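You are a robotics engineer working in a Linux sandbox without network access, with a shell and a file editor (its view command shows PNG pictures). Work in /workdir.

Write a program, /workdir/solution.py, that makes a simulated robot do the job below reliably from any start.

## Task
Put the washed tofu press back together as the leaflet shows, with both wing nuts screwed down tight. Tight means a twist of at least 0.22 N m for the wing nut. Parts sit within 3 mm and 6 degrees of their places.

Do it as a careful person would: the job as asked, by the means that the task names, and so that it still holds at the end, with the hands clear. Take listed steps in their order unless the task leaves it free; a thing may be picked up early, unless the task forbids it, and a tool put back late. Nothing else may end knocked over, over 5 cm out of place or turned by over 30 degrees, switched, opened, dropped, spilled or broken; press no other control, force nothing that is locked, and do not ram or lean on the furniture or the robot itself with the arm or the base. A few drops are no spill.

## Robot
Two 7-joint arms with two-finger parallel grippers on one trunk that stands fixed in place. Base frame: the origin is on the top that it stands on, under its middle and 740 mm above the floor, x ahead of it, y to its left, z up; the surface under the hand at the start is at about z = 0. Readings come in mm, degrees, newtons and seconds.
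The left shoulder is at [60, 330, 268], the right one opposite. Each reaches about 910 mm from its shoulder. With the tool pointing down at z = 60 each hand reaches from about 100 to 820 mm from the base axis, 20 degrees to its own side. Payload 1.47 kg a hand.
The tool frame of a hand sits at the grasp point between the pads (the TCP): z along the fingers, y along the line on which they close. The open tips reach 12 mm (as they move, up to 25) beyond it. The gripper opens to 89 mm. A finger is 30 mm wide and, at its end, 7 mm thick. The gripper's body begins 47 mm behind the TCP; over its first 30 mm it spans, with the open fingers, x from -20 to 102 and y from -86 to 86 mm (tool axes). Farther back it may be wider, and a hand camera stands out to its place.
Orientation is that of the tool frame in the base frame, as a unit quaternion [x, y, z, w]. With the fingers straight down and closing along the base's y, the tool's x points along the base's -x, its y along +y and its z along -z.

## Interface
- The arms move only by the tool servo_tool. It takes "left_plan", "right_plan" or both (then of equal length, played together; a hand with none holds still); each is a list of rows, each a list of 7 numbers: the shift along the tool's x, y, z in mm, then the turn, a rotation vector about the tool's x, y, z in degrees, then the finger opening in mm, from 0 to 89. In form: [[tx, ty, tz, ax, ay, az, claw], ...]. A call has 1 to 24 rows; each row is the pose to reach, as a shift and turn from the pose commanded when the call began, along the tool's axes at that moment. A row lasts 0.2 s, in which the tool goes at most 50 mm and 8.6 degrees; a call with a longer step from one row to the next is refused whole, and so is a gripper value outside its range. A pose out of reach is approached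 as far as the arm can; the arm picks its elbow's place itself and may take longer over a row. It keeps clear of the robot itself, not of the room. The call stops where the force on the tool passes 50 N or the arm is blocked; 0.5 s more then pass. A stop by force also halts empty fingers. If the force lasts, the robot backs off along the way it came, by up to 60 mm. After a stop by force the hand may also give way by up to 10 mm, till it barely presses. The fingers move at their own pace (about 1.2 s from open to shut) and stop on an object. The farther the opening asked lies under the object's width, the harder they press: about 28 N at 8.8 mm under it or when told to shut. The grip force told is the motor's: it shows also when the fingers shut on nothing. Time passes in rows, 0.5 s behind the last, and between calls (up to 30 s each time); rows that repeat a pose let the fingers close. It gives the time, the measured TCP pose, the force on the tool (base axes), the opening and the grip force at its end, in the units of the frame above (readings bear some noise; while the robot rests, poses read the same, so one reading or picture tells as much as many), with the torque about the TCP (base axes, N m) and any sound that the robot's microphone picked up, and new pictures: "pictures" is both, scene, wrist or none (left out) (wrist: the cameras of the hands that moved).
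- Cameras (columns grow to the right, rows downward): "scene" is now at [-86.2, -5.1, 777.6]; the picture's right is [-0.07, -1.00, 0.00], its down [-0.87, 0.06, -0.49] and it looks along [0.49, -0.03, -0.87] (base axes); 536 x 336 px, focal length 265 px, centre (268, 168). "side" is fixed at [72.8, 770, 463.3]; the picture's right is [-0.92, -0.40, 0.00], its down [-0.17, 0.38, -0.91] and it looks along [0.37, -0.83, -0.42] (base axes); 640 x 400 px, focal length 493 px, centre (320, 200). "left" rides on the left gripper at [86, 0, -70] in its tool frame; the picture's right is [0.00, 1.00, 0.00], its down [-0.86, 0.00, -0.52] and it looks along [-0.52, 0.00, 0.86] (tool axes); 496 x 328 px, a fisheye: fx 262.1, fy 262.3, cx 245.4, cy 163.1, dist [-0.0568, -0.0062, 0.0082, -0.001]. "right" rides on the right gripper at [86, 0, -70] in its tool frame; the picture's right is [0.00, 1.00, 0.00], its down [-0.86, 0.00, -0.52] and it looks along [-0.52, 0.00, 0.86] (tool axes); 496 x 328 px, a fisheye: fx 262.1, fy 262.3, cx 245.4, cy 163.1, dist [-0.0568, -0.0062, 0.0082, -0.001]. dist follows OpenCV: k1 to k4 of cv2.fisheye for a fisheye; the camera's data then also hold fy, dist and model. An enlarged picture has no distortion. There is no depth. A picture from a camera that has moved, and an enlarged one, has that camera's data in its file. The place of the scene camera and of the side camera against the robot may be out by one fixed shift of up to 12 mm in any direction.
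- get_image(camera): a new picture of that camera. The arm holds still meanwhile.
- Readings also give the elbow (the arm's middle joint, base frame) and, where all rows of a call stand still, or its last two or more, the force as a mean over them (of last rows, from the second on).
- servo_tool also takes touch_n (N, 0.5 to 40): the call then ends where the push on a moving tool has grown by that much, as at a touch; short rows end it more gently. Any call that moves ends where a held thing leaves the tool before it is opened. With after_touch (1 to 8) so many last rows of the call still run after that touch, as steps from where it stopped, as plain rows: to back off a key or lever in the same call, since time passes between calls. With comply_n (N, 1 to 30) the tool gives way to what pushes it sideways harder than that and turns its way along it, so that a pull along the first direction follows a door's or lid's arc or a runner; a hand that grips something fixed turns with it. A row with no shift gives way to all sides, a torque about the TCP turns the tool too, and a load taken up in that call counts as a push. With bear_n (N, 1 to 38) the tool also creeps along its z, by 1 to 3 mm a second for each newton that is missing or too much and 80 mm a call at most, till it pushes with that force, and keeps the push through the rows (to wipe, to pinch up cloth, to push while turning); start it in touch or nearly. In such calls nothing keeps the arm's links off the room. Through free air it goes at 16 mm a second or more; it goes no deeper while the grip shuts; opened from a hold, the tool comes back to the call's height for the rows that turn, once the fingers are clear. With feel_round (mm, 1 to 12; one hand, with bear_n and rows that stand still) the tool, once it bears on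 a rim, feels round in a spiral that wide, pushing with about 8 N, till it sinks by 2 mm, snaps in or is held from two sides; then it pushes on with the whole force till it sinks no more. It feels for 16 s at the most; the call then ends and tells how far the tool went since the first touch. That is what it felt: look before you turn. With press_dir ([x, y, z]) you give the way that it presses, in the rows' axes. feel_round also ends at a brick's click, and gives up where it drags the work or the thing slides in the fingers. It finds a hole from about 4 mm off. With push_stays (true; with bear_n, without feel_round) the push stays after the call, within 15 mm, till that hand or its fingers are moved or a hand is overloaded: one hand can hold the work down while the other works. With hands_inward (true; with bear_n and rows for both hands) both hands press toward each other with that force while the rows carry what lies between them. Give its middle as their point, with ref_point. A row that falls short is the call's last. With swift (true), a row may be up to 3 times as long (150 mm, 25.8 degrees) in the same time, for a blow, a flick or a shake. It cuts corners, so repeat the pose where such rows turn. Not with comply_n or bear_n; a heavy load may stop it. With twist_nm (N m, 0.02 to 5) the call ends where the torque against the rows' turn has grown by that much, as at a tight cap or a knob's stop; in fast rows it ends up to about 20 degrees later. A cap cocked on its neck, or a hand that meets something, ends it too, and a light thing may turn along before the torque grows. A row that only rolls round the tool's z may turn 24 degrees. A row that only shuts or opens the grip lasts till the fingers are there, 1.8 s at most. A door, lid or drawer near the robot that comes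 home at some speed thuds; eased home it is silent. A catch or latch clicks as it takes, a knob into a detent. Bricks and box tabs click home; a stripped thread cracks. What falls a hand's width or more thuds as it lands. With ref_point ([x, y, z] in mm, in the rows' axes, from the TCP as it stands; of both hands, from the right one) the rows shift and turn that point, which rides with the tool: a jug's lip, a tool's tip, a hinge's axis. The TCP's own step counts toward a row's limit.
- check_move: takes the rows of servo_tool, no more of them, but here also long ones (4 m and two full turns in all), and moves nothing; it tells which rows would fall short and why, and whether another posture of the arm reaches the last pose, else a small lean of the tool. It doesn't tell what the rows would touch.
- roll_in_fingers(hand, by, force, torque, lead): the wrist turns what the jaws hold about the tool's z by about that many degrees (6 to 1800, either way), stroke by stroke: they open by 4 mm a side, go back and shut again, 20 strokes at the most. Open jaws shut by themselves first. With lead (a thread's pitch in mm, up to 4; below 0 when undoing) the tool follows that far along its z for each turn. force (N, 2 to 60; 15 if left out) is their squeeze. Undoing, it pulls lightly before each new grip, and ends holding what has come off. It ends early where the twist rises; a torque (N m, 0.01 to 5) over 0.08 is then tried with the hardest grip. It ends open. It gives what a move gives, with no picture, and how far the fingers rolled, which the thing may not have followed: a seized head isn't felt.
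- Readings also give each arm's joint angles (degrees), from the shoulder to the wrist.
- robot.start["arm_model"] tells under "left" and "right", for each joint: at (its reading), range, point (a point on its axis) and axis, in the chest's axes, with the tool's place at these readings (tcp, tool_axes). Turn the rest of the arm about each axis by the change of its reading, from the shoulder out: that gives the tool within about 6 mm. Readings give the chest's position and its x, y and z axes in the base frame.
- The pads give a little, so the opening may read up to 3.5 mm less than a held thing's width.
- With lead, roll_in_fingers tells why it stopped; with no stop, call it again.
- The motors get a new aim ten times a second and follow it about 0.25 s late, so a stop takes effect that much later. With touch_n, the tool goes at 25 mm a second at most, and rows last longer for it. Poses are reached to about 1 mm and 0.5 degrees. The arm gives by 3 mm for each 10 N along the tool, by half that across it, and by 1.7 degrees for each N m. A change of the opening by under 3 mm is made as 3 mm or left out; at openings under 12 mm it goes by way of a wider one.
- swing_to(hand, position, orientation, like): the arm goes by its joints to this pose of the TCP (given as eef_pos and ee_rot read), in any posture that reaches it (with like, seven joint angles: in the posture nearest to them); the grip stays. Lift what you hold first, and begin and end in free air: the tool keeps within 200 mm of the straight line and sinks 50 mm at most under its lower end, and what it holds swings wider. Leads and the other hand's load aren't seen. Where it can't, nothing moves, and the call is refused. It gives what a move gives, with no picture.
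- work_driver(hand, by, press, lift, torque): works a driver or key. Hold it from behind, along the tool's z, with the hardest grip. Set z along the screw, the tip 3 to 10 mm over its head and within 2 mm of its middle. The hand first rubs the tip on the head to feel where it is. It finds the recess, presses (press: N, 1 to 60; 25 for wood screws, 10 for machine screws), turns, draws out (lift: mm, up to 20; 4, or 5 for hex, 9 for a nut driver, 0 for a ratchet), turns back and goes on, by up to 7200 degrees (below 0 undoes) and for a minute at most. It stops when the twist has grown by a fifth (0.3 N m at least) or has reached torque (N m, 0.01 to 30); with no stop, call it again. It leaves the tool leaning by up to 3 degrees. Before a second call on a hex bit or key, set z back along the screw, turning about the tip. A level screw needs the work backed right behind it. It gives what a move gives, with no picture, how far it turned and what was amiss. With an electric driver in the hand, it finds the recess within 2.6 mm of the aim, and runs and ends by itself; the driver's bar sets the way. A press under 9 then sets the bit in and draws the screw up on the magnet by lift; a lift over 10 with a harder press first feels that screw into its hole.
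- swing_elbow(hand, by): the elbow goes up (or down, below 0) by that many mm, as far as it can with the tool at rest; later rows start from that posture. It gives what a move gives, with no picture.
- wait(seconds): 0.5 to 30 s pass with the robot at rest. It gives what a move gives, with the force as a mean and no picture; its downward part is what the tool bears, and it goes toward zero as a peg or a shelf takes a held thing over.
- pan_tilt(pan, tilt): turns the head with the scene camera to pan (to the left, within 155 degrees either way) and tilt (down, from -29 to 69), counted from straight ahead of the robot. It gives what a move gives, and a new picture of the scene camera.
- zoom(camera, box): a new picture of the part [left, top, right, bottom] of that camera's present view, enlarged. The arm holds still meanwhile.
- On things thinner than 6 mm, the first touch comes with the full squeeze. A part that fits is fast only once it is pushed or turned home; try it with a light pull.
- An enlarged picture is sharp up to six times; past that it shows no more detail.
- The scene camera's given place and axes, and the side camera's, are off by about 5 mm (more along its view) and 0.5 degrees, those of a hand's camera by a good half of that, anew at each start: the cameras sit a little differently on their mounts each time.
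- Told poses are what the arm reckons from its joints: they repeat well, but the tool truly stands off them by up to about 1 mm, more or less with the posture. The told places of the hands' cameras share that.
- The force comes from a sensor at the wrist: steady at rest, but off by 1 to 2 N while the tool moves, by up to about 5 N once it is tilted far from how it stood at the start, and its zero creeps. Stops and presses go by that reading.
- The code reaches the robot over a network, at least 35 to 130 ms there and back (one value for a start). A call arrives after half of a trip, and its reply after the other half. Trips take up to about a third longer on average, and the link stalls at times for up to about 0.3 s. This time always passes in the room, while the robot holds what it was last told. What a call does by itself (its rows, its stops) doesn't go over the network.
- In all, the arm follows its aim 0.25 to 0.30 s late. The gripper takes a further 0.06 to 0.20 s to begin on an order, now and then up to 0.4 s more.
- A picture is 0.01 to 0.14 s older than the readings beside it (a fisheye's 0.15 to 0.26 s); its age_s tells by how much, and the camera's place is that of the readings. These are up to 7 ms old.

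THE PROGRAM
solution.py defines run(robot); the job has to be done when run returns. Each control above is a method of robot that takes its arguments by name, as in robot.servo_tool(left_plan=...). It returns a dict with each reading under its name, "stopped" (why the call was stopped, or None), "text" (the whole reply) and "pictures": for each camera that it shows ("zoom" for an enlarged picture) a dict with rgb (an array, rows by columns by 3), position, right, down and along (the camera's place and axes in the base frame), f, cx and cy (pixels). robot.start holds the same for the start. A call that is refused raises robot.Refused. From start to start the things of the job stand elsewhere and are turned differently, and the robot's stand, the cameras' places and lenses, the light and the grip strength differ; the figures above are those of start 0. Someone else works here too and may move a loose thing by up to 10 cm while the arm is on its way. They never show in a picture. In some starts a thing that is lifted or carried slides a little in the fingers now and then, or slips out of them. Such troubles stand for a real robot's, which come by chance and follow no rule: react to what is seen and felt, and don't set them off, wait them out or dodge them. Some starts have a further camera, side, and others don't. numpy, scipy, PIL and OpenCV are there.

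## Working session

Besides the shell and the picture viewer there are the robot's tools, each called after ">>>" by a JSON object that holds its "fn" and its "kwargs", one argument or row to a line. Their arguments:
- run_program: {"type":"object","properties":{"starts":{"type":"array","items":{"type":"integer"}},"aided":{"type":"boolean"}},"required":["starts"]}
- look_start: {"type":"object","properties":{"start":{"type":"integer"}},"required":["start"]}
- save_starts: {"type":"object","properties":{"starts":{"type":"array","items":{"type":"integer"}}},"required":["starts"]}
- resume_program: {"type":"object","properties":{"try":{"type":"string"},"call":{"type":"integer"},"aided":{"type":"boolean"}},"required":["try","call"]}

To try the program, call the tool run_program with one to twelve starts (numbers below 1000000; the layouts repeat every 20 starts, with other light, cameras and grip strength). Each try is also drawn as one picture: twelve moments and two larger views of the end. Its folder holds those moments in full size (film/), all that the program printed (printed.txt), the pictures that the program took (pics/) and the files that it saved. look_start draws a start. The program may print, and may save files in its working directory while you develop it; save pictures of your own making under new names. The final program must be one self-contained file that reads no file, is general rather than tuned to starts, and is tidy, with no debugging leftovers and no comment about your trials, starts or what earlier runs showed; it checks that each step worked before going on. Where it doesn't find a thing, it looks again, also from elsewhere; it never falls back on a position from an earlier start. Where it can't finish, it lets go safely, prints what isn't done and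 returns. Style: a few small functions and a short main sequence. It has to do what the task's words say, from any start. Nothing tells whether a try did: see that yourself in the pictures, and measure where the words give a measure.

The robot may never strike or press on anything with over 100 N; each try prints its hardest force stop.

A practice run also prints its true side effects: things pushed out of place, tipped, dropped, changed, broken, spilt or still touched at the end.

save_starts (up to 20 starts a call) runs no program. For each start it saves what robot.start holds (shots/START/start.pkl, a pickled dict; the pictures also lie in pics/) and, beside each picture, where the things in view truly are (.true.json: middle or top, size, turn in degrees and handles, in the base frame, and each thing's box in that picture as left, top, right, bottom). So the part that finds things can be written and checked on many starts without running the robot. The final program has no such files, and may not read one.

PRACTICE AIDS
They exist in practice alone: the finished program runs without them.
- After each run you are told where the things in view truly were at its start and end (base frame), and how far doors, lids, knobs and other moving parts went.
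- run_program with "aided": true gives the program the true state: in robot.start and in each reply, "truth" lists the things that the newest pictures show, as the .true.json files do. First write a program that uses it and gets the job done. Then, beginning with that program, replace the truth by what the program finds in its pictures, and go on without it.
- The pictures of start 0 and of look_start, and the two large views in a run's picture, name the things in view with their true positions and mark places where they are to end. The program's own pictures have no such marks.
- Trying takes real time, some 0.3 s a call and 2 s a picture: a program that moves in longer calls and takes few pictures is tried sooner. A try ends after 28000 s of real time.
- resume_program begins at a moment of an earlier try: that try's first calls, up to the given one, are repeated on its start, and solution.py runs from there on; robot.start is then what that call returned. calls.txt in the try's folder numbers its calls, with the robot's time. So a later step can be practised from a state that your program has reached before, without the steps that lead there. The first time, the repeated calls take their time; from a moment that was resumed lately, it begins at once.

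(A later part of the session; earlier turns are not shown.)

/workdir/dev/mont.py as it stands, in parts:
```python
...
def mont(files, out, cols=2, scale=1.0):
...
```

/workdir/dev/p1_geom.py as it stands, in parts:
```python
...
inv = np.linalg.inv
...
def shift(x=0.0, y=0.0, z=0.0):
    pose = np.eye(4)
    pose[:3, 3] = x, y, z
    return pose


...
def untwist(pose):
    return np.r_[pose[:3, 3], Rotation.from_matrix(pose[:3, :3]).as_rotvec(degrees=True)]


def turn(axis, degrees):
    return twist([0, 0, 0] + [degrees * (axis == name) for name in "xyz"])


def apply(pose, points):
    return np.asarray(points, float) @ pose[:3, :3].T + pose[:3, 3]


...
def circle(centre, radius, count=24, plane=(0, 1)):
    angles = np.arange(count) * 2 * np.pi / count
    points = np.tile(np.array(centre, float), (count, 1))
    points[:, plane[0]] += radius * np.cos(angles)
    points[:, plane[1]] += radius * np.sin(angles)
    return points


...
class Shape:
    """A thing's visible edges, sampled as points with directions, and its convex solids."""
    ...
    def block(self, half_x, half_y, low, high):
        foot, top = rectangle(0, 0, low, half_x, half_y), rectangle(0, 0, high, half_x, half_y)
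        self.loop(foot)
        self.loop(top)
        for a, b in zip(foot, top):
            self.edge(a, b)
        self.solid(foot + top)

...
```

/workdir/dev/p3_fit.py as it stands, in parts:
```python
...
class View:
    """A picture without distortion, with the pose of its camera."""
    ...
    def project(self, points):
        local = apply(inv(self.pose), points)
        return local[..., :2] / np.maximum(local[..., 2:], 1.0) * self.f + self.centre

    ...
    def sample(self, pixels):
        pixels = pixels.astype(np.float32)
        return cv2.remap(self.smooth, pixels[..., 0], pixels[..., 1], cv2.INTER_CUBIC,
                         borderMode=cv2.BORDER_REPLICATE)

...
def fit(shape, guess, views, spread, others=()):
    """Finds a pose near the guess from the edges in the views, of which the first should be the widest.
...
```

```bash
cd /workdir; cat dev/p3_fit.py; cat dev/parm.py
```

```text
from p1_geom import *
# ---------------------------------------------------------------- pictures and edge fitting

class View:
    """A picture without distortion, with the pose of its camera."""

    def __init__(self, picture, correction=np.eye(4), blockers=()):
        told = shift(*picture["position"])
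        axes = np.array([picture["right"], picture["down"], picture["along"]]).T
        told[:3, :3] = Rotation.from_matrix(axes).as_matrix()
        self.told, self.pose = told, told @ correction
        self.f, self.centre = picture["f"], np.array([picture["cx"], picture["cy"]]) - 0.5
        self.rgb = picture["rgb"].astype(np.float32)
        self.smooth = cv2.GaussianBlur(self.rgb, (0, 0), 0.7)
        self.blockers = list(blockers)

    def project(self, points):
        local = apply(inv(self.pose), points)
        return local[..., :2] / np.maximum(local[..., 2:], 1.0) * self.f + self.centre

    def contains(self, pixels, border=3):
        return ((pixels > border) & (pixels < np.array(self.rgb.shape[1::-1]) - 1 - border)).all(-1)

    def sample(self, pixels):
        pixels = pixels.astype(np.float32)
        return cv2.remap(self.smooth, pixels[..., 0], pixels[..., 1], cv2.INTER_CUBIC,
                         borderMode=cv2.BORDER_REPLICATE)

    def blocked(self, points, others=()):
        """Which points are hidden by the hand or by the other things."""
        hidden = np.zeros(len(points), bool)
        for shape, pose in self.blockers + list(others):
            back = inv(pose)
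            hidden |= shape.hides(apply(back, self.pose[:3, 3]), apply(back, points), 1.0)
        return hidden

    def visible_edges(self, shape, pose, others=()):
        eye = apply(inv(pose), self.pose[:3, 3])
        points, ways = shape.edges_from(eye)
        keep = self.contains(self.project(apply(pose, points)))
        keep &= np.abs((unit(points - eye) * ways).sum(1)) < 0.96
        points, ways = points[keep], ways[keep]
        keep = ~shape.hides(eye, points, -0.08) & ~self.blocked(apply(pose, points), others)
        return points[keep], ways[keep]

    def slopes(self, points, ways, reach):
        """How sharply the colour changes across each edge point, in steps of half a pixel to either side."""
        pixels = self.project(points)
        along = unit(self.project(points + 0.1 * ways) - pixels)
        normals = along[:, ::-1] * (1, -1)
        steps = np.arange(-np.ceil(reach) - 1.5, np.ceil(reach) + 1.6, 0.5)
        line = pixels[:, None] + steps[:, None] * normals[:, None]
        profile = sum(self.sample(line + side * along[:, None]) for side in (-1.5, 0, 1.5)) / 3
        slope = norm(profile[:, 2:] - profile[:, :-2], axis=2) / (profile[:, 1:-1].mean(2) + 100) * 100
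        return pixels, normals, steps[1:-1], slope

    def match_edges(self, points, ways, reach):
        """For each edge point: its pixel, its normal, and the offset and strength of the edge found along that."""
        pixels, normals, steps, slope = self.slopes(points, ways, reach)
        before, here, after = slope[:, :-2], slope[:, 1:-1], slope[:, 2:]
        places = steps[1:-1] + 0.25 * np.clip((after - before) / np.maximum(2 * here - before - after, 1e-6), -1, 1)
        merit = ((here >= before) & (here > after)) * np.minimum(here, 30) * np.exp(-2 * (places / reach) ** 2)
        best = np.arange(len(points)), merit.argmax(1)
        return pixels, normals, places[best], here[best] * (merit[best] > 0)

    def sensitivity(self, pose, points, pixels, normals):
        """Pixels that each edge point moves along its normal for each mm and degree of the pose."""
        moved = [self.project(apply(pose @ twist(0.05 * step), points)) for step in np.eye(6)]
        return np.stack([((m - pixels) * normals).sum(1) / 0.05 for m in moved], 1)

    def scale_at(self, points):
        return self.f / np.median(apply(inv(self.pose), points)[:, 2])


def search(shape, guess, view, spread, others=()):
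    """The pose within about twice the spread of the guess whose edges meet the most contrast."""
    points, ways = view.visible_edges(shape, guess, others)
    if len(points) < 12:
        return guess
    random = np.random.default_rng(0)
    chosen = random.permutation(len(points))[:250]
    points, ways = points[chosen], ways[chosen]
    world, turned = apply(guess, points), ways @ guess[:3, :3].T
    rows = view.sensitivity(guess, points, *view.slopes(world, turned, 1)[:2]) * spread
    reach = float(np.clip(2.5 * np.percentile(norm(rows, axis=1), 90), 3, 80))
    _, _, steps, slope = view.slopes(world, turned, reach)
    contrast = np.clip((slope - 1.5) / 9, 0, 1).astype(np.float32) ** 0.7
    tries, width = random.normal(size=(3000, 6)), reach / 6
    for _ in range(6):
        size = 2 * int(width) + 1
        soft = cv2.blur(cv2.dilate(contrast, np.ones((1, size))), (size, 1))
        soft -= soft.mean(1, keepdims=True)
        columns = np.clip(np.round((tries @ rows.T - steps[0]) * 2), 0, len(steps) - 1).astype(int)
        score = soft[np.arange(len(points)), columns].mean(1) - 0.004 * (tries ** 2).sum(1)
        best = tries[np.argsort(-score)[:25]]
        width *= 0.6
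        wander = np.linalg.cholesky(inv(rows.T @ rows / len(rows) / max(width, 0.5) ** 2 + 4 * np.eye(6)))
        tries = np.vstack([best, np.repeat(best, 40, 0) + 0.6 * random.normal(size=(1000, 6)) @ wander.T])
    return guess @ twist(best[0] * spread)


def fit(shape, guess, views, spread, others=()):
    """Finds a pose near the guess from the edges in the views, of which the first should be the widest.

    spread tells how far the guess may be out along and about the shape's axes.
    Gives the pose, the share of its edges that were found, and the information that the edges held.
    """
    spread = np.array(spread, float)
    prior = np.diag(1.0 / spread ** 2)
    pose, share, information = search(shape, guess, views[0], spread, others), 0.0, np.zeros((6, 6))
    for stage in range(6):
        if stage % 3 == 0:
            edges = [view.visible_edges(shape, pose, others) for view in views]
        rows, offsets, weights, limits, hits = [], [], [], [], []
        for view, (points, ways) in zip(views, edges):
            if len(points) == 0:
                continue
            scale = view.scale_at(apply(pose, points))
            width = max(2.0, 0.45 * scale) * (1 + 2 * 0.5 ** stage)
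            pixels, normals, offset, strength = view.match_edges(apply(pose, points), ways @ pose[:3, :3].T, width)
            rows.append(view.sensitivity(pose, points, pixels, normals))
            offsets.append(offset)
            weights.append(np.clip((strength - 1.5) / 6, 0, 1))
            limits.append(np.full(len(offset), width / 4))
            hits.append((strength > 3) & (np.abs(offset) < max(1.0, 0.3 * scale)))
        if sum(map(len, rows)) < 12:
            return guess, 0.0, information
        rows, offsets, weights, limits = map(np.concatenate, (rows, offsets, weights, limits))
        step = np.zeros(6)
        for loose in (3, 1.5, 1, 1):
            weight = weights / (1 + ((offsets - rows @ step) / (loose * limits)) ** 2) / (2 * limits) ** 2
            information = (rows.T * weight) @ rows
            step = np.linalg.solve(information + prior,
                                   rows.T @ (weight * offsets) - prior @ untwist(inv(guess) @ pose))
        pose, share = pose @ twist(step), np.concatenate(hits).mean()
    return pose, share, information
from p1_geom import *
D=dict(top=28,gy=36.6,gw=6.4,gl=95.6,gd=6,px=51,pr=4,ph=36,sx=105,sr=4,sh=136,pt=2.6,
 f_hx=50.5,f_hr=4.5,f_sp=15.2,f_sw=1.5,f_sl=20.3,
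 l_ni=69.6,l_no=82.4,l_nz=30,l_c=1.5,l_hx1=15.2,l_hx2=45.6,l_hz1=24,l_hz2=42,l_hr=2,
 s_ni=30.6,s_no=43.4,s_nz=25.5,s_c=1.5,s_hx=14,s_hz1=19,s_hz2=37,s_hr=2,
 d_t=10,d_bx=38,d_by=10,b_hx=105,b_hr=4.8,
 n_r=9,n_h=12,n_hole=4.5,n_t=2,n_x0=9,n_z0=3.4,n_x1=17,n_z1=6,n_x2=21.5,n_z2=15.5,n_x3=21,n_z3=20.5,n_x4=15.5,n_z4=22,n_x5=8,n_z5=12.5)
def base(D):
    s=Shape(); s.block(125,65,0,D['top'])
    for g in (-1,1):
        s.loop(rectangle(0,g*D['gy'],D['top'],D['gl'],D['gw']))
        s.rod(g*D['sx'],D['sr'],D['top']+8,D['sh']-1)
        s.loop(circle((g*D['sx'],0,D['sh']),3.4,12))
        s.solid(np.vstack([circle((g*D['sx'],0,z),8,6) for z in (D['top'],D['top']+6)]))
        s.loop(circle((g*D['px'],0,D['ph']),D['pr'],12))
    return s
def floor(D):
    s=Shape(); s.block(69,29,0,12)
    for g in (-1,1): s.loop(circle((g*D['f_hx'],0,12),D['f_hr'],16))
    for k in range(-2,3): s.loop(rectangle(k*D['f_sp'],0,12,D['f_sw'],D['f_sl']))
    return s
def wall(L,H,ni,no,nz,c,holes,hr,flip):
    s=Shape()
    half=[(ni-c,H),(ni,H-c),(ni,nz),(no,nz),(no,H-c),(no+c,H),(L,H),(L,0)]
    pr=half+[(-x,z) for x,z in half[::-1]]
    Z=(lambda z:H-z) if flip else (lambda z:z)
    for y in (-6,6):
        s.loop([(x,y,Z(z)) for x,z in pr])
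        for x,z in holes: s.loop(circle((x,y,z),hr,8,(0,2)))
    for x,z in pr: s.edge((x,-6,Z(z)),(x,6,Z(z)))
    for poly in ([(-L,0),(L,0),(L,nz),(-L,nz)],[(ni,0),(-ni,0),(-ni,H-c),(-ni+c,H),(ni-c,H),(ni,H-c)],[(no,0),(L,0),(L,H),(no+c,H),(no,H-c)],[(-no,0),(-L,0),(-L,H),(-no-c,H),(-no,H-c)]):
        s.solid([(x,y,Z(z)) for x,z in poly for y in (-6,6)])
    return s
def long(D): return wall(95,60,D['l_ni'],D['l_no'],D['l_nz'],D['l_c'],[(g*x,z) for g in(-1,1) for x in (D['l_hx1'],D['l_hx2']) for z in (D['l_hz1'],D['l_hz2'])],D['l_hr'],0)
def short(D): return wall(56,55,D['s_ni'],D['s_no'],55-D['s_nz'],D['s_c'],[(g*D['s_hx'],z) for g in(-1,1) for z in (D['s_hz1'],D['s_hz2'])],D['s_hr'],1)
def lid(D):
    s=Shape(); s.block(69,30,0,D['d_t']); s.block(D['d_bx'],D['d_by'],D['d_t'],66); return s
def bar(D):
    s=Shape(); s.block(122,14,0,16)
    for g in (-1,1):
        for z in (0,16): s.loop(circle((g*D['b_hx'],0,z),D['b_hr'],16))
    return s
def nut(D):
    s=Shape(.8); s.rod(0,D['n_r'],0,D['n_h'])
    for z in (0,D['n_h']):
        s.loop(circle((0,0,z),D['n_r'],48)); s.loop(circle((0,0,z),D['n_hole'],32))
    for g in (-1,1):
        pr=[(g*D['n_x%d'%i],D['n_z%d'%i]) for i in range(6)]
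        for y in (-1,1):
            for a,b in zip(pr,pr[1:]): s.edge((a[0],y*D['n_t'],a[1]),(b[0],y*D['n_t'],b[1]))
        s.solid([(x,y*D['n_t'],z) for x,z in pr for y in (-1,1)])
    return s
```

```bash
cd /workdir; cat solution.py; cat dev/t4.py; cat dev/dbg.py dev/mont.py dev/pk.py dev/meas.py
```

```text
import numpy as np, pickle, time
np.set_printoptions(suppress=True,linewidth=200,precision=2)
from scipy.spatial.transform import Rotation as Rot
def T(R=None,p=(0,0,0)):
    M=np.eye(4)
    if R is not None: M[:3,:3]=R
    M[:3,3]=p
    return M
def rot(ax,deg): return Rot.from_euler(ax,deg,degrees=True).as_matrix()
def down(yaw,lean=0): return rot('z',yaw)@rot('x',180)@rot('y',lean)
class Arm:
    def __init__(s,robot,name):
        s.robot=robot; s.name=name; s.r=robot.start; s.claw=89
        m=robot.start['arm_model'][name] if 'arm_model' in robot.start else pickle.load(open('/workdir/shots/0/start.pkl','rb'))['arm_model'][name]
        ch=np.array([0,0,268.])
        s.q0=np.array(m['at']); s.rng=np.array(m['range']); s.pt=np.array(m['point'])+ch; s.ax=np.array(m['axis'])
        s.T0=T(np.array(m['tool_axes']).T,np.array(m['tcp'])+ch)
    @property
    def pose(s): return T(Rot.from_quat(s.r[s.name+'_ee_rot']).as_matrix(),s.r[s.name+'_eef_pos'])
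    @property
    def q(s): return np.array(s.r[s.name+'_joint angles'])
    def fk(s,q):
        M=np.eye(4); J=np.zeros((6,7)); ps=[];axs=[]
        for i in range(7):
            ps.append(M[:3,:3]@s.pt[i]+M[:3,3]); axs.append(M[:3,:3]@s.ax[i])
            R=Rot.from_rotvec(s.ax[i]*np.radians(q[i]-s.q0[i])).as_matrix()
            M=M@T(R,s.pt[i]-R@s.pt[i])
        M=M@s.T0
        for i in range(7):
            J[:3,i]=np.cross(axs[i],M[:3,3]-ps[i]); J[3:,i]=axs[i]*200
        return M,J,np.array(ps)
    def ik(s,G):
        sh=s.pt[0]; az=np.degrees(np.arctan2(G[1,3]-sh[1],G[0,3]-sh[0])); sg=s.ax[0][2]
        best=None
        for j7 in (0,120,-120):
            q=np.array([az*sg,0,0,70,0,70,j7],float)
            for it in range(100):
                M,J,_=s.fk(q)
                e=np.r_[G[:3,3]-M[:3,3],200*Rot.from_matrix(G[:3,:3]@M[:3,:3].T).as_rotvec()]
                Ji=J.T@np.linalg.inv(J@J.T+100*np.eye(6))
                n=np.zeros(7); n[2]=-np.radians(q[2])*0.2
                d=np.degrees(Ji@e+(np.eye(7)-Ji@J)@n); d*=min(1,15/np.abs(d).max())
                q=np.clip(q+d,s.rng[:,0]+3,s.rng[:,1]-3)
            err=np.linalg.norm(e)
            if best is None or err<best[0]-0.1: best=(err,q)
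        return best
    def swing(s,G):
        err,q=s.ik(G)
        t=time.time()
        s.r=s.robot.swing_to(hand=s.name,position=G[:3,3].tolist(),orientation=Rot.from_matrix(G[:3,:3]).as_quat().tolist(),like=q.tolist())
        if s.r["stopped"]: print("stopped",s.r["stopped"])
    def move(s,G,claw=None,step=40,**kw):
        if claw is not None: s.claw=claw
        D=np.linalg.inv(s.pose)@G; v=Rot.from_matrix(D[:3,:3]).as_rotvec(degrees=True)
        n=int(max(1,np.ceil(np.linalg.norm(D[:3,3])/step),np.ceil(np.linalg.norm(v)/8)))
        rows=[list(D[:3,3]*k/n)+list(v*k/n)+[s.claw] for k in range(1,n+1)]
        t=time.time()
        s.r=s.robot.servo_tool(**{s.name+'_plan':rows},**kw)
        pass
        return s.r
CAM=T(np.array([[0,1,0],[-.8567,0,-.5158],[-.5158,0,.8567]]).T,[86,0,-70])
def lookpose(pt,dist,yaw,lean):
    R=down(yaw,lean); C=R@CAM[:3,:3]
    cp=np.array(pt)-C[:,2]*dist
    return T(R,cp-R@CAM[:3,3])
def run(robot):
    L=Arm(robot,'left'); R=Arm(robot,'right')
    for a,g in ((L,1),(R,-1)):
        p=a.pose; p[0,3]=min(p[0,3],400); p[2,3]=max(p[2,3],300); a.move(p)
        a.swing(T(down(80*g),[60+400*np.cos(np.radians(80)),g*(330+400*np.sin(np.radians(80))),280]))
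    r=robot.pan_tilt(pan=0,tilt=62); p=r['pictures']['scene']
    X=(np.array([(x,y,0) for x in (0,680) for y in (-640,660)])-p['position'])@np.array([p['right'],p['down'],p['along']]).T
    uv=X[:,:2]/X[:,2:]*p['f']+[p['cx'],p['cy']]
    lo=np.clip(uv.min(0),0,[536,336]); hi=np.clip(uv.max(0),0,[536,336]); lo[1]=max(0,lo[1]-45)
    xs=np.linspace(lo[0],hi[0],5); ys=np.linspace(lo[1],hi[1],4)
    tiles=[robot.zoom(camera='scene',box=[float(v) for v in (xs[i],ys[j],xs[i+1],ys[j+1])])['pictures']['zoom'] for i in range(4) for j in range(3)]
    hand=[]
    for a,g,pt in ((L,1,(230,400,0)),(R,-1,(340,-330,0))):
        a.swing(T(down(30*g),[pt[0]+130,pt[1]+g*70,300]))
        robot.wait(seconds=.5)
        hand.append([robot.zoom(camera=a.name,box=b)['pictures']['zoom'] for b in ([70,10,426,300],[124,60,372,246])])
    pickle.dump((p,tiles,hand),open('survey.pkl','wb'))
from t2 import *
import t2
D.update(top=23.5,ph=31.2,gy=37,gl=95.7,gw=6.65)
sh=parm.base(D); g=pz(351,-34,0,34.4)
obs=[]
for i in range(8):
    vs=VS('B%d'%i); p,s,I=fit(sh,g,vs[:3],[4,4,3,1,1,1]); obs.append((vs[0].told,inv(vs[0].pose)@p,I)); print(i,round(s,2),np.sqrt(np.diag(inv(I))))
def cal(obs):
    def res(x):
        B=g@twist([x[6],x[7],0,0,0,x[8]]); r=[x[:6]/[3,3,5,.3,.3,.3]]
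        for told,rel,I in obs:
            C=inv(I)+np.diag([.15,.15,.15,.03,.03,.03])**2
            r.append(np.linalg.solve(np.linalg.cholesky(C),untwist(inv(B)@told@twist(x[:6])@rel)))
        return np.concatenate(r)
    x=least_squares(res,np.zeros(9)).x; return x
for sel in (range(8),(1,2,3),(1,2,3,0),(0,5,6,7)):
    x=cal([obs[i] for i in sel]); print(list(sel),x)
    B=g@twist([x[6],x[7],0,0,0,x[8]])
    print(np.array([untwist(inv(B)@told@twist(x[:6])@rel) for told,rel,I in obs]))
import cv2,numpy as np
from p1_geom import *
def overlay(view,items,scale=1.0,others=()):
    im=cv2.resize(view.rgb[...,::-1].astype(np.uint8),None,fx=scale,fy=scale,interpolation=cv2.INTER_CUBIC)
    for shape,pose in items:
        p,w=view.visible_edges(shape,pose,others)
        if not len(p): continue
        px,n,o,st=view.match_edges(apply(pose,p),w@pose[:3,:3].T,2.5)
        for q,oo,s in zip(px,o,st):
            c=(0,200,0) if s>3 and abs(oo)<1 else (0,0,255)
            q=((q+.5)*scale-.5).round().astype(int)
            im[max(q[1],0):q[1]+1+(scale>1.2),max(q[0],0):q[0]+1+(scale>1.2)]=c
    return im
import sys, cv2, numpy as np
def mont(files, out, cols=2, scale=1.0):
    ims=[cv2.imread(f) if isinstance(f,str) else f for f in files]
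    ims=[cv2.resize(i,None,fx=scale,fy=scale,interpolation=cv2.INTER_CUBIC if scale>1 else cv2.INTER_AREA) for i in ims]
    h=max(i.shape[0] for i in ims); w=max(i.shape[1] for i in ims)
    rows=(len(ims)+cols-1)//cols
    M=np.zeros((rows*h,cols*w,3),np.uint8)
    for k,i in enumerate(ims):
        M[(k//cols)*h:(k//cols)*h+i.shape[0],(k%cols)*w:(k%cols)*w+i.shape[1]]=i
    cv2.imwrite(out,M)
if __name__=='__main__':
    mont(sys.argv[4:],sys.argv[1],int(sys.argv[2]),float(sys.argv[3]))
import sys,pickle,cv2
sys.path.insert(0,'/workdir/dev')
from mont import mont
out,cols,scale=sys.argv[1],int(sys.argv[2]),float(sys.argv[3])
ims=[]
for a in sys.argv[4:]:
    f,i=a.split(':'); ims.append(pickle.load(open(f,'rb'))[2][int(i)]['rgb'][...,::-1].copy())
mont(ims,out,cols,scale)
import numpy as np, pickle, cv2, sys
np.set_printoptions(suppress=True,linewidth=200,precision=2)
a='/workdir/runs/004_start0/'; d='/workdir/runs/005_start0/'
def P(f,i=1): return pickle.load(open(f+'.pkl','rb'))[2][i]
def ray(p,u,v):
    r=p['right']*(u-p['cx'])/p['f']+p['down']*(v-p['cy'])/p['f']+p['along']; return r/np.linalg.norm(r)
def tri(obs):
    A=np.zeros((3,3)); b=np.zeros(3)
    for p,u,v in obs:
        r=ray(p,u,v); M=np.eye(3)-np.outer(r,r); A+=M; b+=M@p['position']
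    return np.linalg.solve(A,b)
def rect(p,O,U,V,w,h,s):
    x,y=np.meshgrid((np.arange(int(w*s))+.5)/s-w/2,h/2-(np.arange(int(h*s))+.5)/s)
    X=np.array(O)+x[...,None]*np.array(U)+y[...,None]*np.array(V)-p['position']
    z=X@p['along']; u=X@p['right']/z*p['f']+p['cx']-.5; v=X@p['down']/z*p['f']+p['cy']-.5
    im=cv2.remap(p['rgb'][...,::-1].copy(),u.astype('f4'),v.astype('f4'),cv2.INTER_CUBIC)
    for k in range(-int(w/20)*10,int(w/2)+1,10):
        X=int((k+w/2)*s); cv2.line(im,(X,0),(X,im.shape[0]),(0,255,0) if k==0 else (255,120,0),1) if 0 else None
        cv2.line(im,(X,0),(X,8),(255,0,0),1); cv2.putText(im,str(k),(X-10,20),0,.33,(255,0,0),1)
        for j in range(-int(h/20)*10,int(h/2)+1,10): cv2.circle(im,(X,int((h/2-j)*s)),1,(255,0,0),-1)
    return im
if __name__=='__main__':
    L0,L1,L2=P(a+'L0'),P(a+'L1'),P(a+'L2')
    m=lambda x,y,c,r:((x-521*c)/1.05,(y-521*r)/1.05)
    print('corner',tri([(L0,*m(69,166,0,0)),(L1,*m(948,337,1,0))]),tri([(L0,*m(443,356,0,0)),(L1,*m(568,171,1,0))]))
    print('peg',tri([(L0,*m(179,261,0,0)),(L1,*m(852,269,1,0))]),tri([(L0,*m(332,260,0,0)),(L1,*m(699,270,1,0))]))
    c,s=np.cos(np.radians(34)),np.sin(np.radians(34))
    from mont import mont
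    ims=[rect(L0,(351,-34,26),(c,s,0),(-s,c,0),280,150,3)]
    c,s=np.cos(np.radians(-92)),np.sin(np.radians(-92))
    ims.append(rect(P(a+'L3'),(369,275,38),(c,s,0),(0,0,1),220,90,3.8))
    ims.append(rect(P(d+'R0'),(292,-255,36),(1,0,0),(0,0,1),140,80,6))
    c,s=np.cos(np.radians(85)),np.sin(np.radians(85))
    ims.append(rect(P(d+'L5'),(187,252,17),(c,s,0),(s*.987,-c*.987,.156),170,90,5))
    ims.append(rect(P(d+'R6',2),(246,-458,19),(0,.94,-.34),(1,0,0),56,32,15))
    c,s=np.cos(np.radians(77)),np.sin(np.radians(77))
    ims.append(rect(P(d+'R4'),(484,-462,28),(c,s,0),(-s,c,0),270,60,3.1))
    mont(ims,'/workdir/tmp/a.png',2,1)
```

```bash
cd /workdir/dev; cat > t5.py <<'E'
import pickle,sys
from p3_fit import *
from mont import mont
def top(views,z,x0=-40,x1=700,y0=-640,y1=660,s=1.0):
    # image: up = +x, left = +y
    xs=x1-(np.arange(int((x1-x0)*s))+.5)/s; ys=y1-(np.arange(int((y1-y0)*s))+.5)/s
    P=np.stack(np.broadcast_arrays(xs[:,None],ys[None],z),-1)
    out=np.zeros(P.shape,np.float32); best=np.zeros(P.shape[:2])
    for v in views:
        px=v.project(P); h,w=v.rgb.shape[:2]
        m=np.minimum(np.minimum(px[...,0]+1,w-px[...,0]),np.minimum(px[...,1]+1,h-px[...,1]))
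        k=m>best; out[k]=v.sample(px)[k]; best[k]=m[k]
    return out
if __name__=='__main__':
    ims=[]
    for s in map(int,sys.argv[1:]):
        p,tiles,hand=pickle.load(open('/workdir/runs/008_start%d/survey.pkl'%s,'rb'))
        print([round(t['f']) for t in tiles],p['position'],p['along'])
        ims.append(np.clip(top([View(t) for t in tiles],10),0,255).astype(np.uint8)[...,::-1])
    mont(ims,'/workdir/tmp/a.png',1,1)
E
python3 t5.py 0 2
```

```text
[1164, 1165, 1164, 1164, 1165, 1164, 1164, 1165, 1164, 1164, 1165, 1164] [-88.3   0.  775.6] [ 4.702e-01  3.000e-04 -8.826e-01]
[1160, 1160, 1160, 1160, 1160, 1160, 1160, 1160, 1160, 1160, 1160, 1160] [-8.850e+01  1.000e-01  7.754e+02] [ 4.673e-01  4.000e-04 -8.841e-01]
```

View /workdir/tmp/a.png

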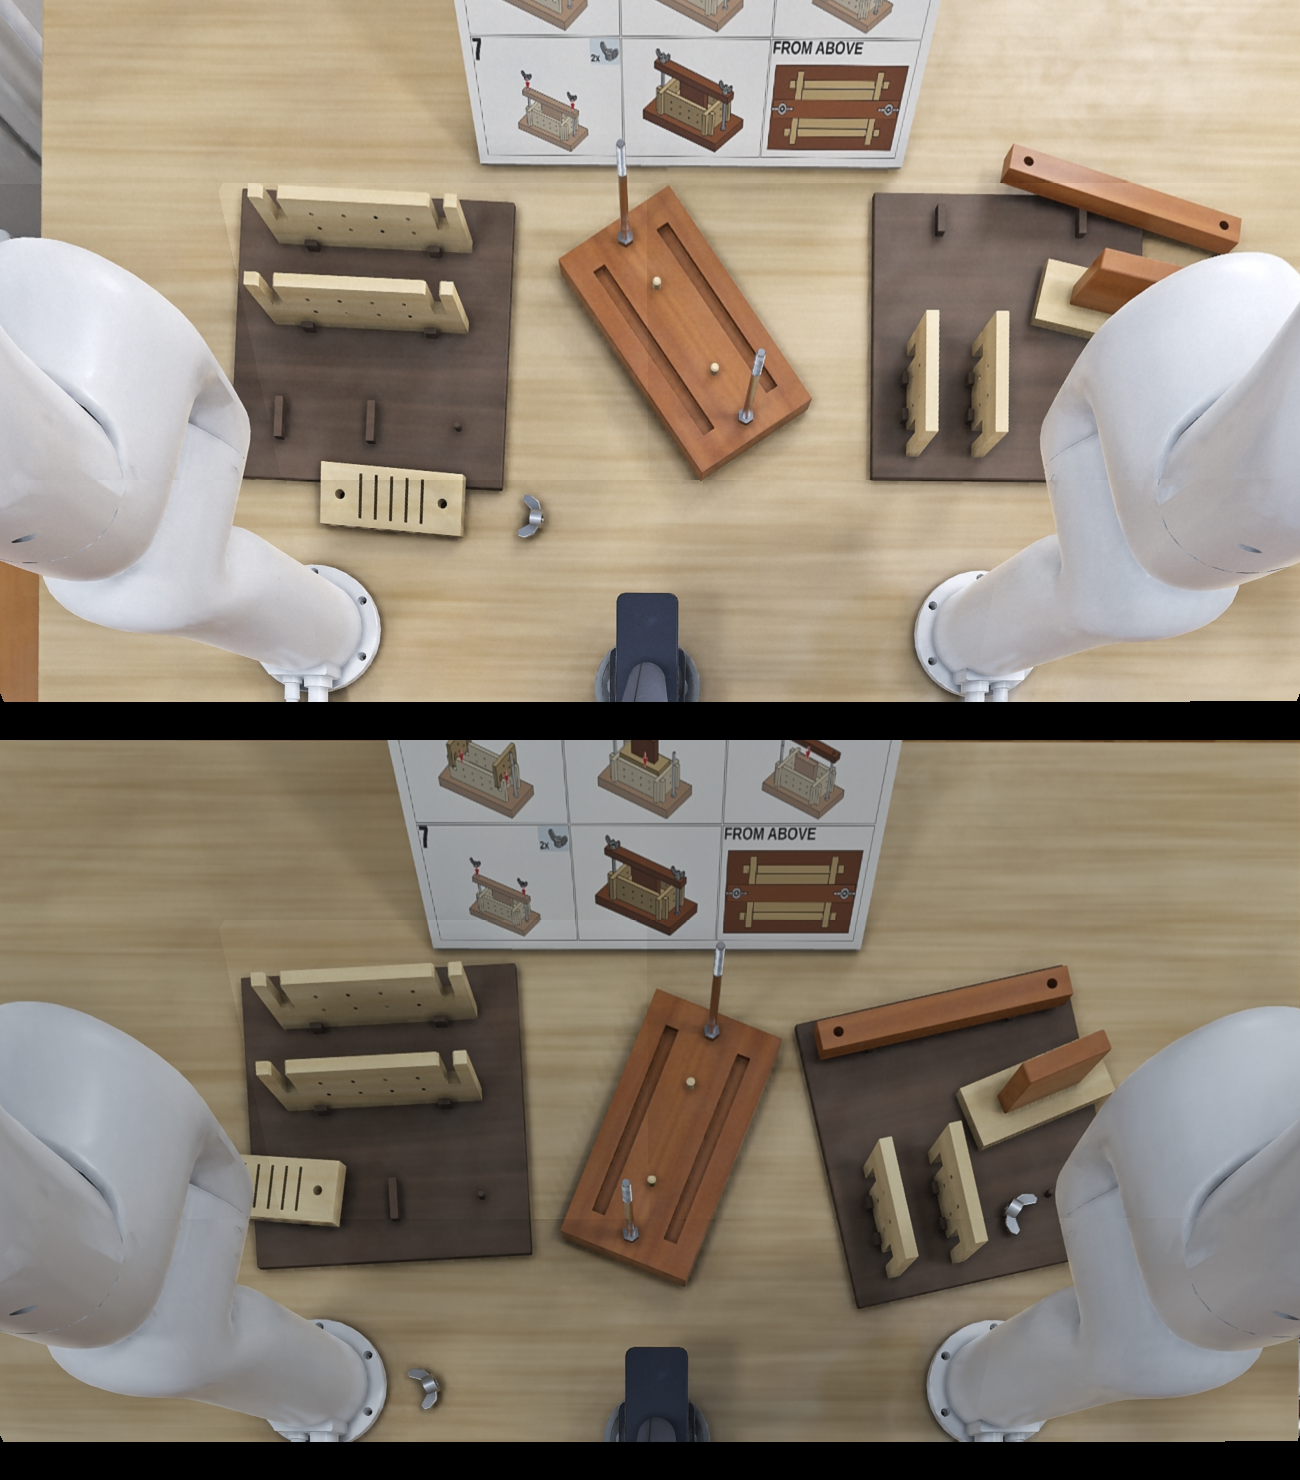

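```bash
cd /workdir/dev; cat > t6.py <<'E'
import pickle,sys
from mont import mont
ims=[]
for s in map(int,sys.argv[1:]):
    p,tiles,hand=pickle.load(open('/workdir/runs/008_start%d/survey.pkl'%s,'rb'))
    for h in hand:
        for q in h: ims.append(q['rgb'][...,::-1].copy())
    print([round(q['f']) for h in hand for q in h])
mont(ims,'/workdir/tmp/a.png',4,0.8)
E
python3 t6.py 0 9 16; cat ../shots/0/pics/*scene*.true.json | head -c 2500; ls ../shots/0/pics
```

```text
[237, 442, 237, 442]
[237, 442, 237, 442]
[237, 442, 237, 442]
{"time_s": 0.0, "things": [{"name": "tofu press base", "centre": [351.0, -34.0, 68.0], "size": [250.0, 130.0, 136.0], "yaw": 34.0, "tilt": 0, "foot_top_z": [0.0, 136.0], "box": [227, 120, 305, 204]}, {"name": "slotted floor", "centre": [187.0, 252.0, 11.0], "size": [138.0, 58.0, 12.0], "yaw": 85.0, "tilt": 9, "foot_top_z": [0.0, 22.0], "box": [146, 206, 196, 227]}, {"name": "long side wall", "centre": [363.0, 275.0, 38.0], "size": [190.0, 12.0, 60.0], "yaw": -92.0, "tilt": 0, "foot_top_z": [8.0, 68.0], "box": [134, 155, 200, 168]}, {"name": "short end wall", "centre": [292.0, -261.0, 36.0], "size": [112.0, 12.0, 55.0], "yaw": 0.0, "tilt": 0, "foot_top_z": [8.0, 63.0], "box": [331, 153, 345, 193]}, {"name": "long side wall", "centre": [443.0, 272.0, 38.0], "size": [190.0, 12.0, 60.0], "yaw": -92.0, "tilt": 0, "foot_top_z": [8.0, 68.0], "box": [140, 134, 203, 148]}, {"name": "short end wall", "centre": [292.0, -326.0, 36.0], "size": [112.0, 12.0, 55.0], "yaw": 0.0, "tilt": 0, "foot_top_z": [8.0, 63.0], "box": [350, 153, 366, 192]}, {"name": "pressing lid", "centre": [382.0, -452.0, 41.0], "size": [138.0, 60.0, 66.0], "yaw": -103.0, "tilt": 0, "foot_top_z": [8.0, 74.0], "box": [365, 136, 408, 161]}, {"name": "cross bar", "centre": [484.0, -462.0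, 20.0], "size": [244.0, 28.0, 16.0], "yaw": 77.0, "tilt": 10, "foot_top_z": [0.0, 41.0], "box": [347, 115, 416, 136]}, {"name": "wing nut", "centre": [172.0, 116.0, 9.0], "size": [43.0, 18.0, 22.0], "yaw": 171.0, "tilt": 90, "foot_top_z": [0.0, 18.0], "box": [213, 212, 222, 226]}, {"name": "wing nut", "centre": [246.0, -458.0, 17.0], "size": [43.0, 18.0, 22.0], "yaw": 178.0, "tilt": 90, "foot_top_z": [1.0, 32.0], "box": [394, 181, 405, 191]}, {"name": "tofu press leaflet", "centre": [622.0, -40.0, 133.0], "size": [420.0, 193.0, 265.0], "yaw": -90.0, "tilt": 0, "foot_top_z": [0.0, 265.0], "box": [192, 31, 323, 127]}, {"name": "second tofu press board", "centre": [357.0, -357.0, 9.0], "size": [270.0, 285.0, 18.0], "yaw": -90.0, "tilt": 0, "foot_top_z": [0.0, 18.0], "box": [314, 126, 410, 201]}, {"name": "first tofu press board", "centre": [348.0, 276.0, 9.0], "size": [270.0, 285.0, 18.0], "yaw": -92.0, "tilt": 0, "foot_top_z": [0.0, 18.0], "box": [119, 135, 215, 213]}]}000_left.json
000_left.png
000_left.true.json
000_right.json
000_right.png
000_right.true.json
000_scene.json
000_scene.png
000_scene.true.json
000_side.json
000_side.png
000_side.true.json
```

View /workdir/tmp/a.png

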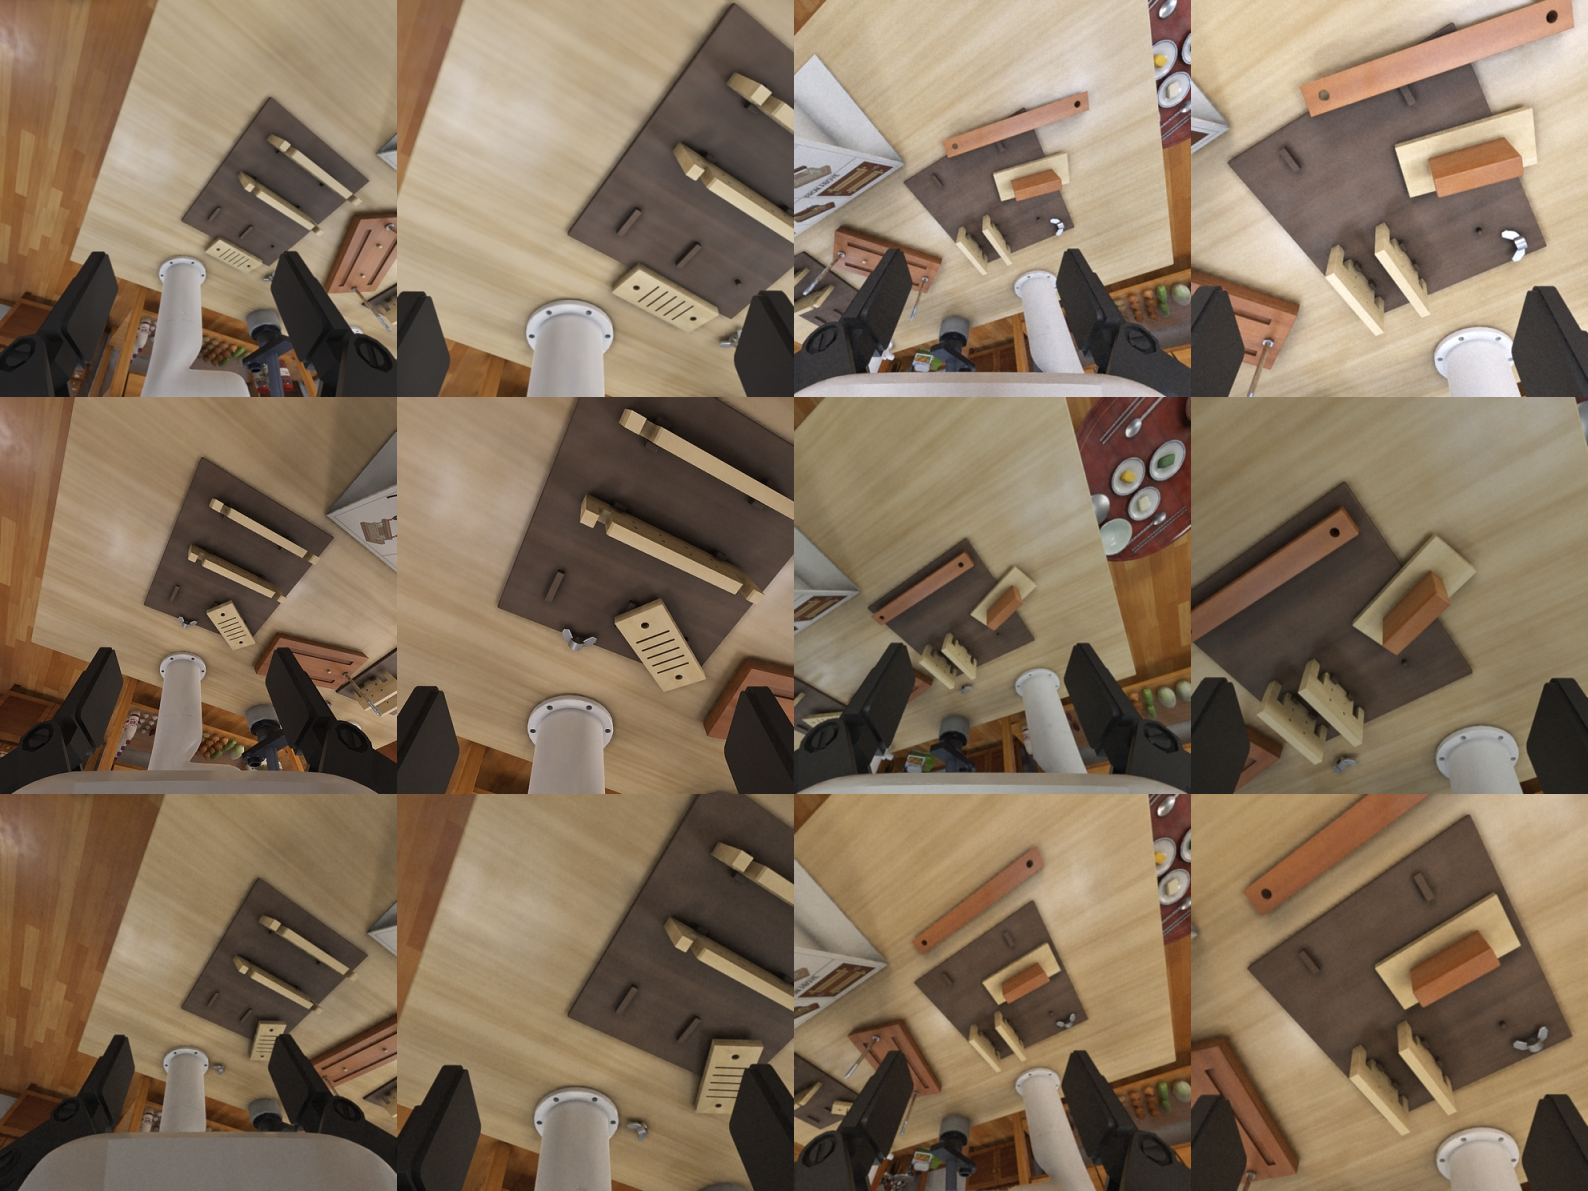

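```bash
cd /workdir/dev; cat > t7.py <<'E'
import pickle,sys,json
from p3_fit import *
from mont import mont
def pz(x,y,z,yaw): return shift(x,y,z)@turn('z',yaw)
def truth(s): return json.load(open('/workdir/shots/%d/pics/000_scene.true.json'%(s%20)))['things']
def rectify(views,pose,w,h,s):
    xs=(np.arange(int(w*s))+.5)/s-w/2; ys=h/2-(np.arange(int(h*s))+.5)/s
    P=apply(pose,np.stack(np.broadcast_arrays(xs[None],ys[:,None],0),-1))
    out=np.zeros(P.shape,np.float32); best=np.zeros(P.shape[:2])
    for v in views:
        px=v.project(P); hh,ww=v.rgb.shape[:2]
        m=np.minimum(np.minimum(px[...,0]+1,ww-px[...,0]),np.minimum(px[...,1]+1,hh-px[...,1]))
        k=m>best; out[k]=v.sample(px)[k]; best[k]=m[k]
    im=np.ascontiguousarray((255*(np.clip(out,0,255)/255)**.55).astype(np.uint8)[...,::-1])
    for a in range(-int(w/40)*20,int(w/2)+1,20):
        cv2.putText(im,str(a),(int((a+w/2)*s)-12,12),0,.35,(255,0,0),1)
        for b in range(-int(h/40)*20,int(h/2)+1,20): cv2.circle(im,(int((a+w/2)*s),int((h/2-b)*s)),1,(255,0,0),-1)
    for b in range(-int(h/40)*20,int(h/2)+1,20): cv2.putText(im,str(b),(0,int((h/2-b)*s)+4),0,.35,(255,0,0),1)
    return im
if __name__=='__main__':
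    ims=[]
    board=Shape(); board.block(135,142.5,0,8)
    for s,name,hi in ((0,'first',None),(16,'second',None),(16,'first',0),(16,'second',1)):
        p,tiles,hand=pickle.load(open('/workdir/runs/008_start%d/survey.pkl'%s,'rb'))
        t=[t for t in truth(s) if t['name'].startswith(name)][0]
        vs=[View(q) for q in tiles] if hi is None else [View(hand[hi][1])]
        g=pz(*t['centre'][:2],0,t['yaw'])
        P,sh,I=fit(board,g,([View(p)] if hi is None else [])+vs,[6,6,4,.5,.5,1.5]); print(sh,untwist(inv(g)@P))
        ims.append(rectify(vs,P@shift(z=18),320,320,2.2))
        for u in truth(s):
            if 'wall' in u['name']: print(u['name'],apply(inv(g),u['centre']).round(1),u['yaw']-t['yaw'])
    mont(ims,'/workdir/tmp/a.png',2,1)
E
python3 t7.py; python3 mont.py ../tmp/b.png 2 1.2 ../shots/0/pics/000_side.png ../shots/0/pics/000_scene.png
```

```text
0.7313341493268054 [-11.69480813   6.89582743   3.63061993  -1.37156315   1.03052537
  -0.22862863]
long side wall [ 0.5 15.  38. ] 0.0
short end wall [538.6 -37.2  36. ] 92.0
long side wall [ 0.7 95.1 38. ] 0.0
short end wall [603.6 -35.   36. ] 92.0
0.7441724941724942 [-0.744716    2.58079868 -6.23585408 -0.42126809 -0.23789959  0.53680932]
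long side wall [-671.6   63.2   38. ] -2.0
short end wall [-94.5 -65.1  36. ] 90.0
long side wall [-669.4  143.2   38. ] -2.0
short end wall [-29.5 -65.5  36. ] 90.0
0.8956158663883089 [ 7.01730769  2.49456126 -7.72004885 -0.20693588  0.14268956  0.8419077 ]
long side wall [ 0.3 15.  38. ] 0.0
short end wall [581.5 -93.2  36. ] 92.0
long side wall [-0.3 95.  38. ] 0.0
short end wall [646.5 -91.3  36. ] 92.0
0.9062049062049062 [-0.65044279 -3.43399054  6.8239419  -0.50214862  0.08610504  0.23751009]
long side wall [-671.6   63.2   38. ] -2.0
short end wall [-94.5 -65.1  36. ] 90.0
long side wall [-669.4  143.2   38. ] -2.0
short end wall [-29.5 -65.5  36. ] 90.0
```

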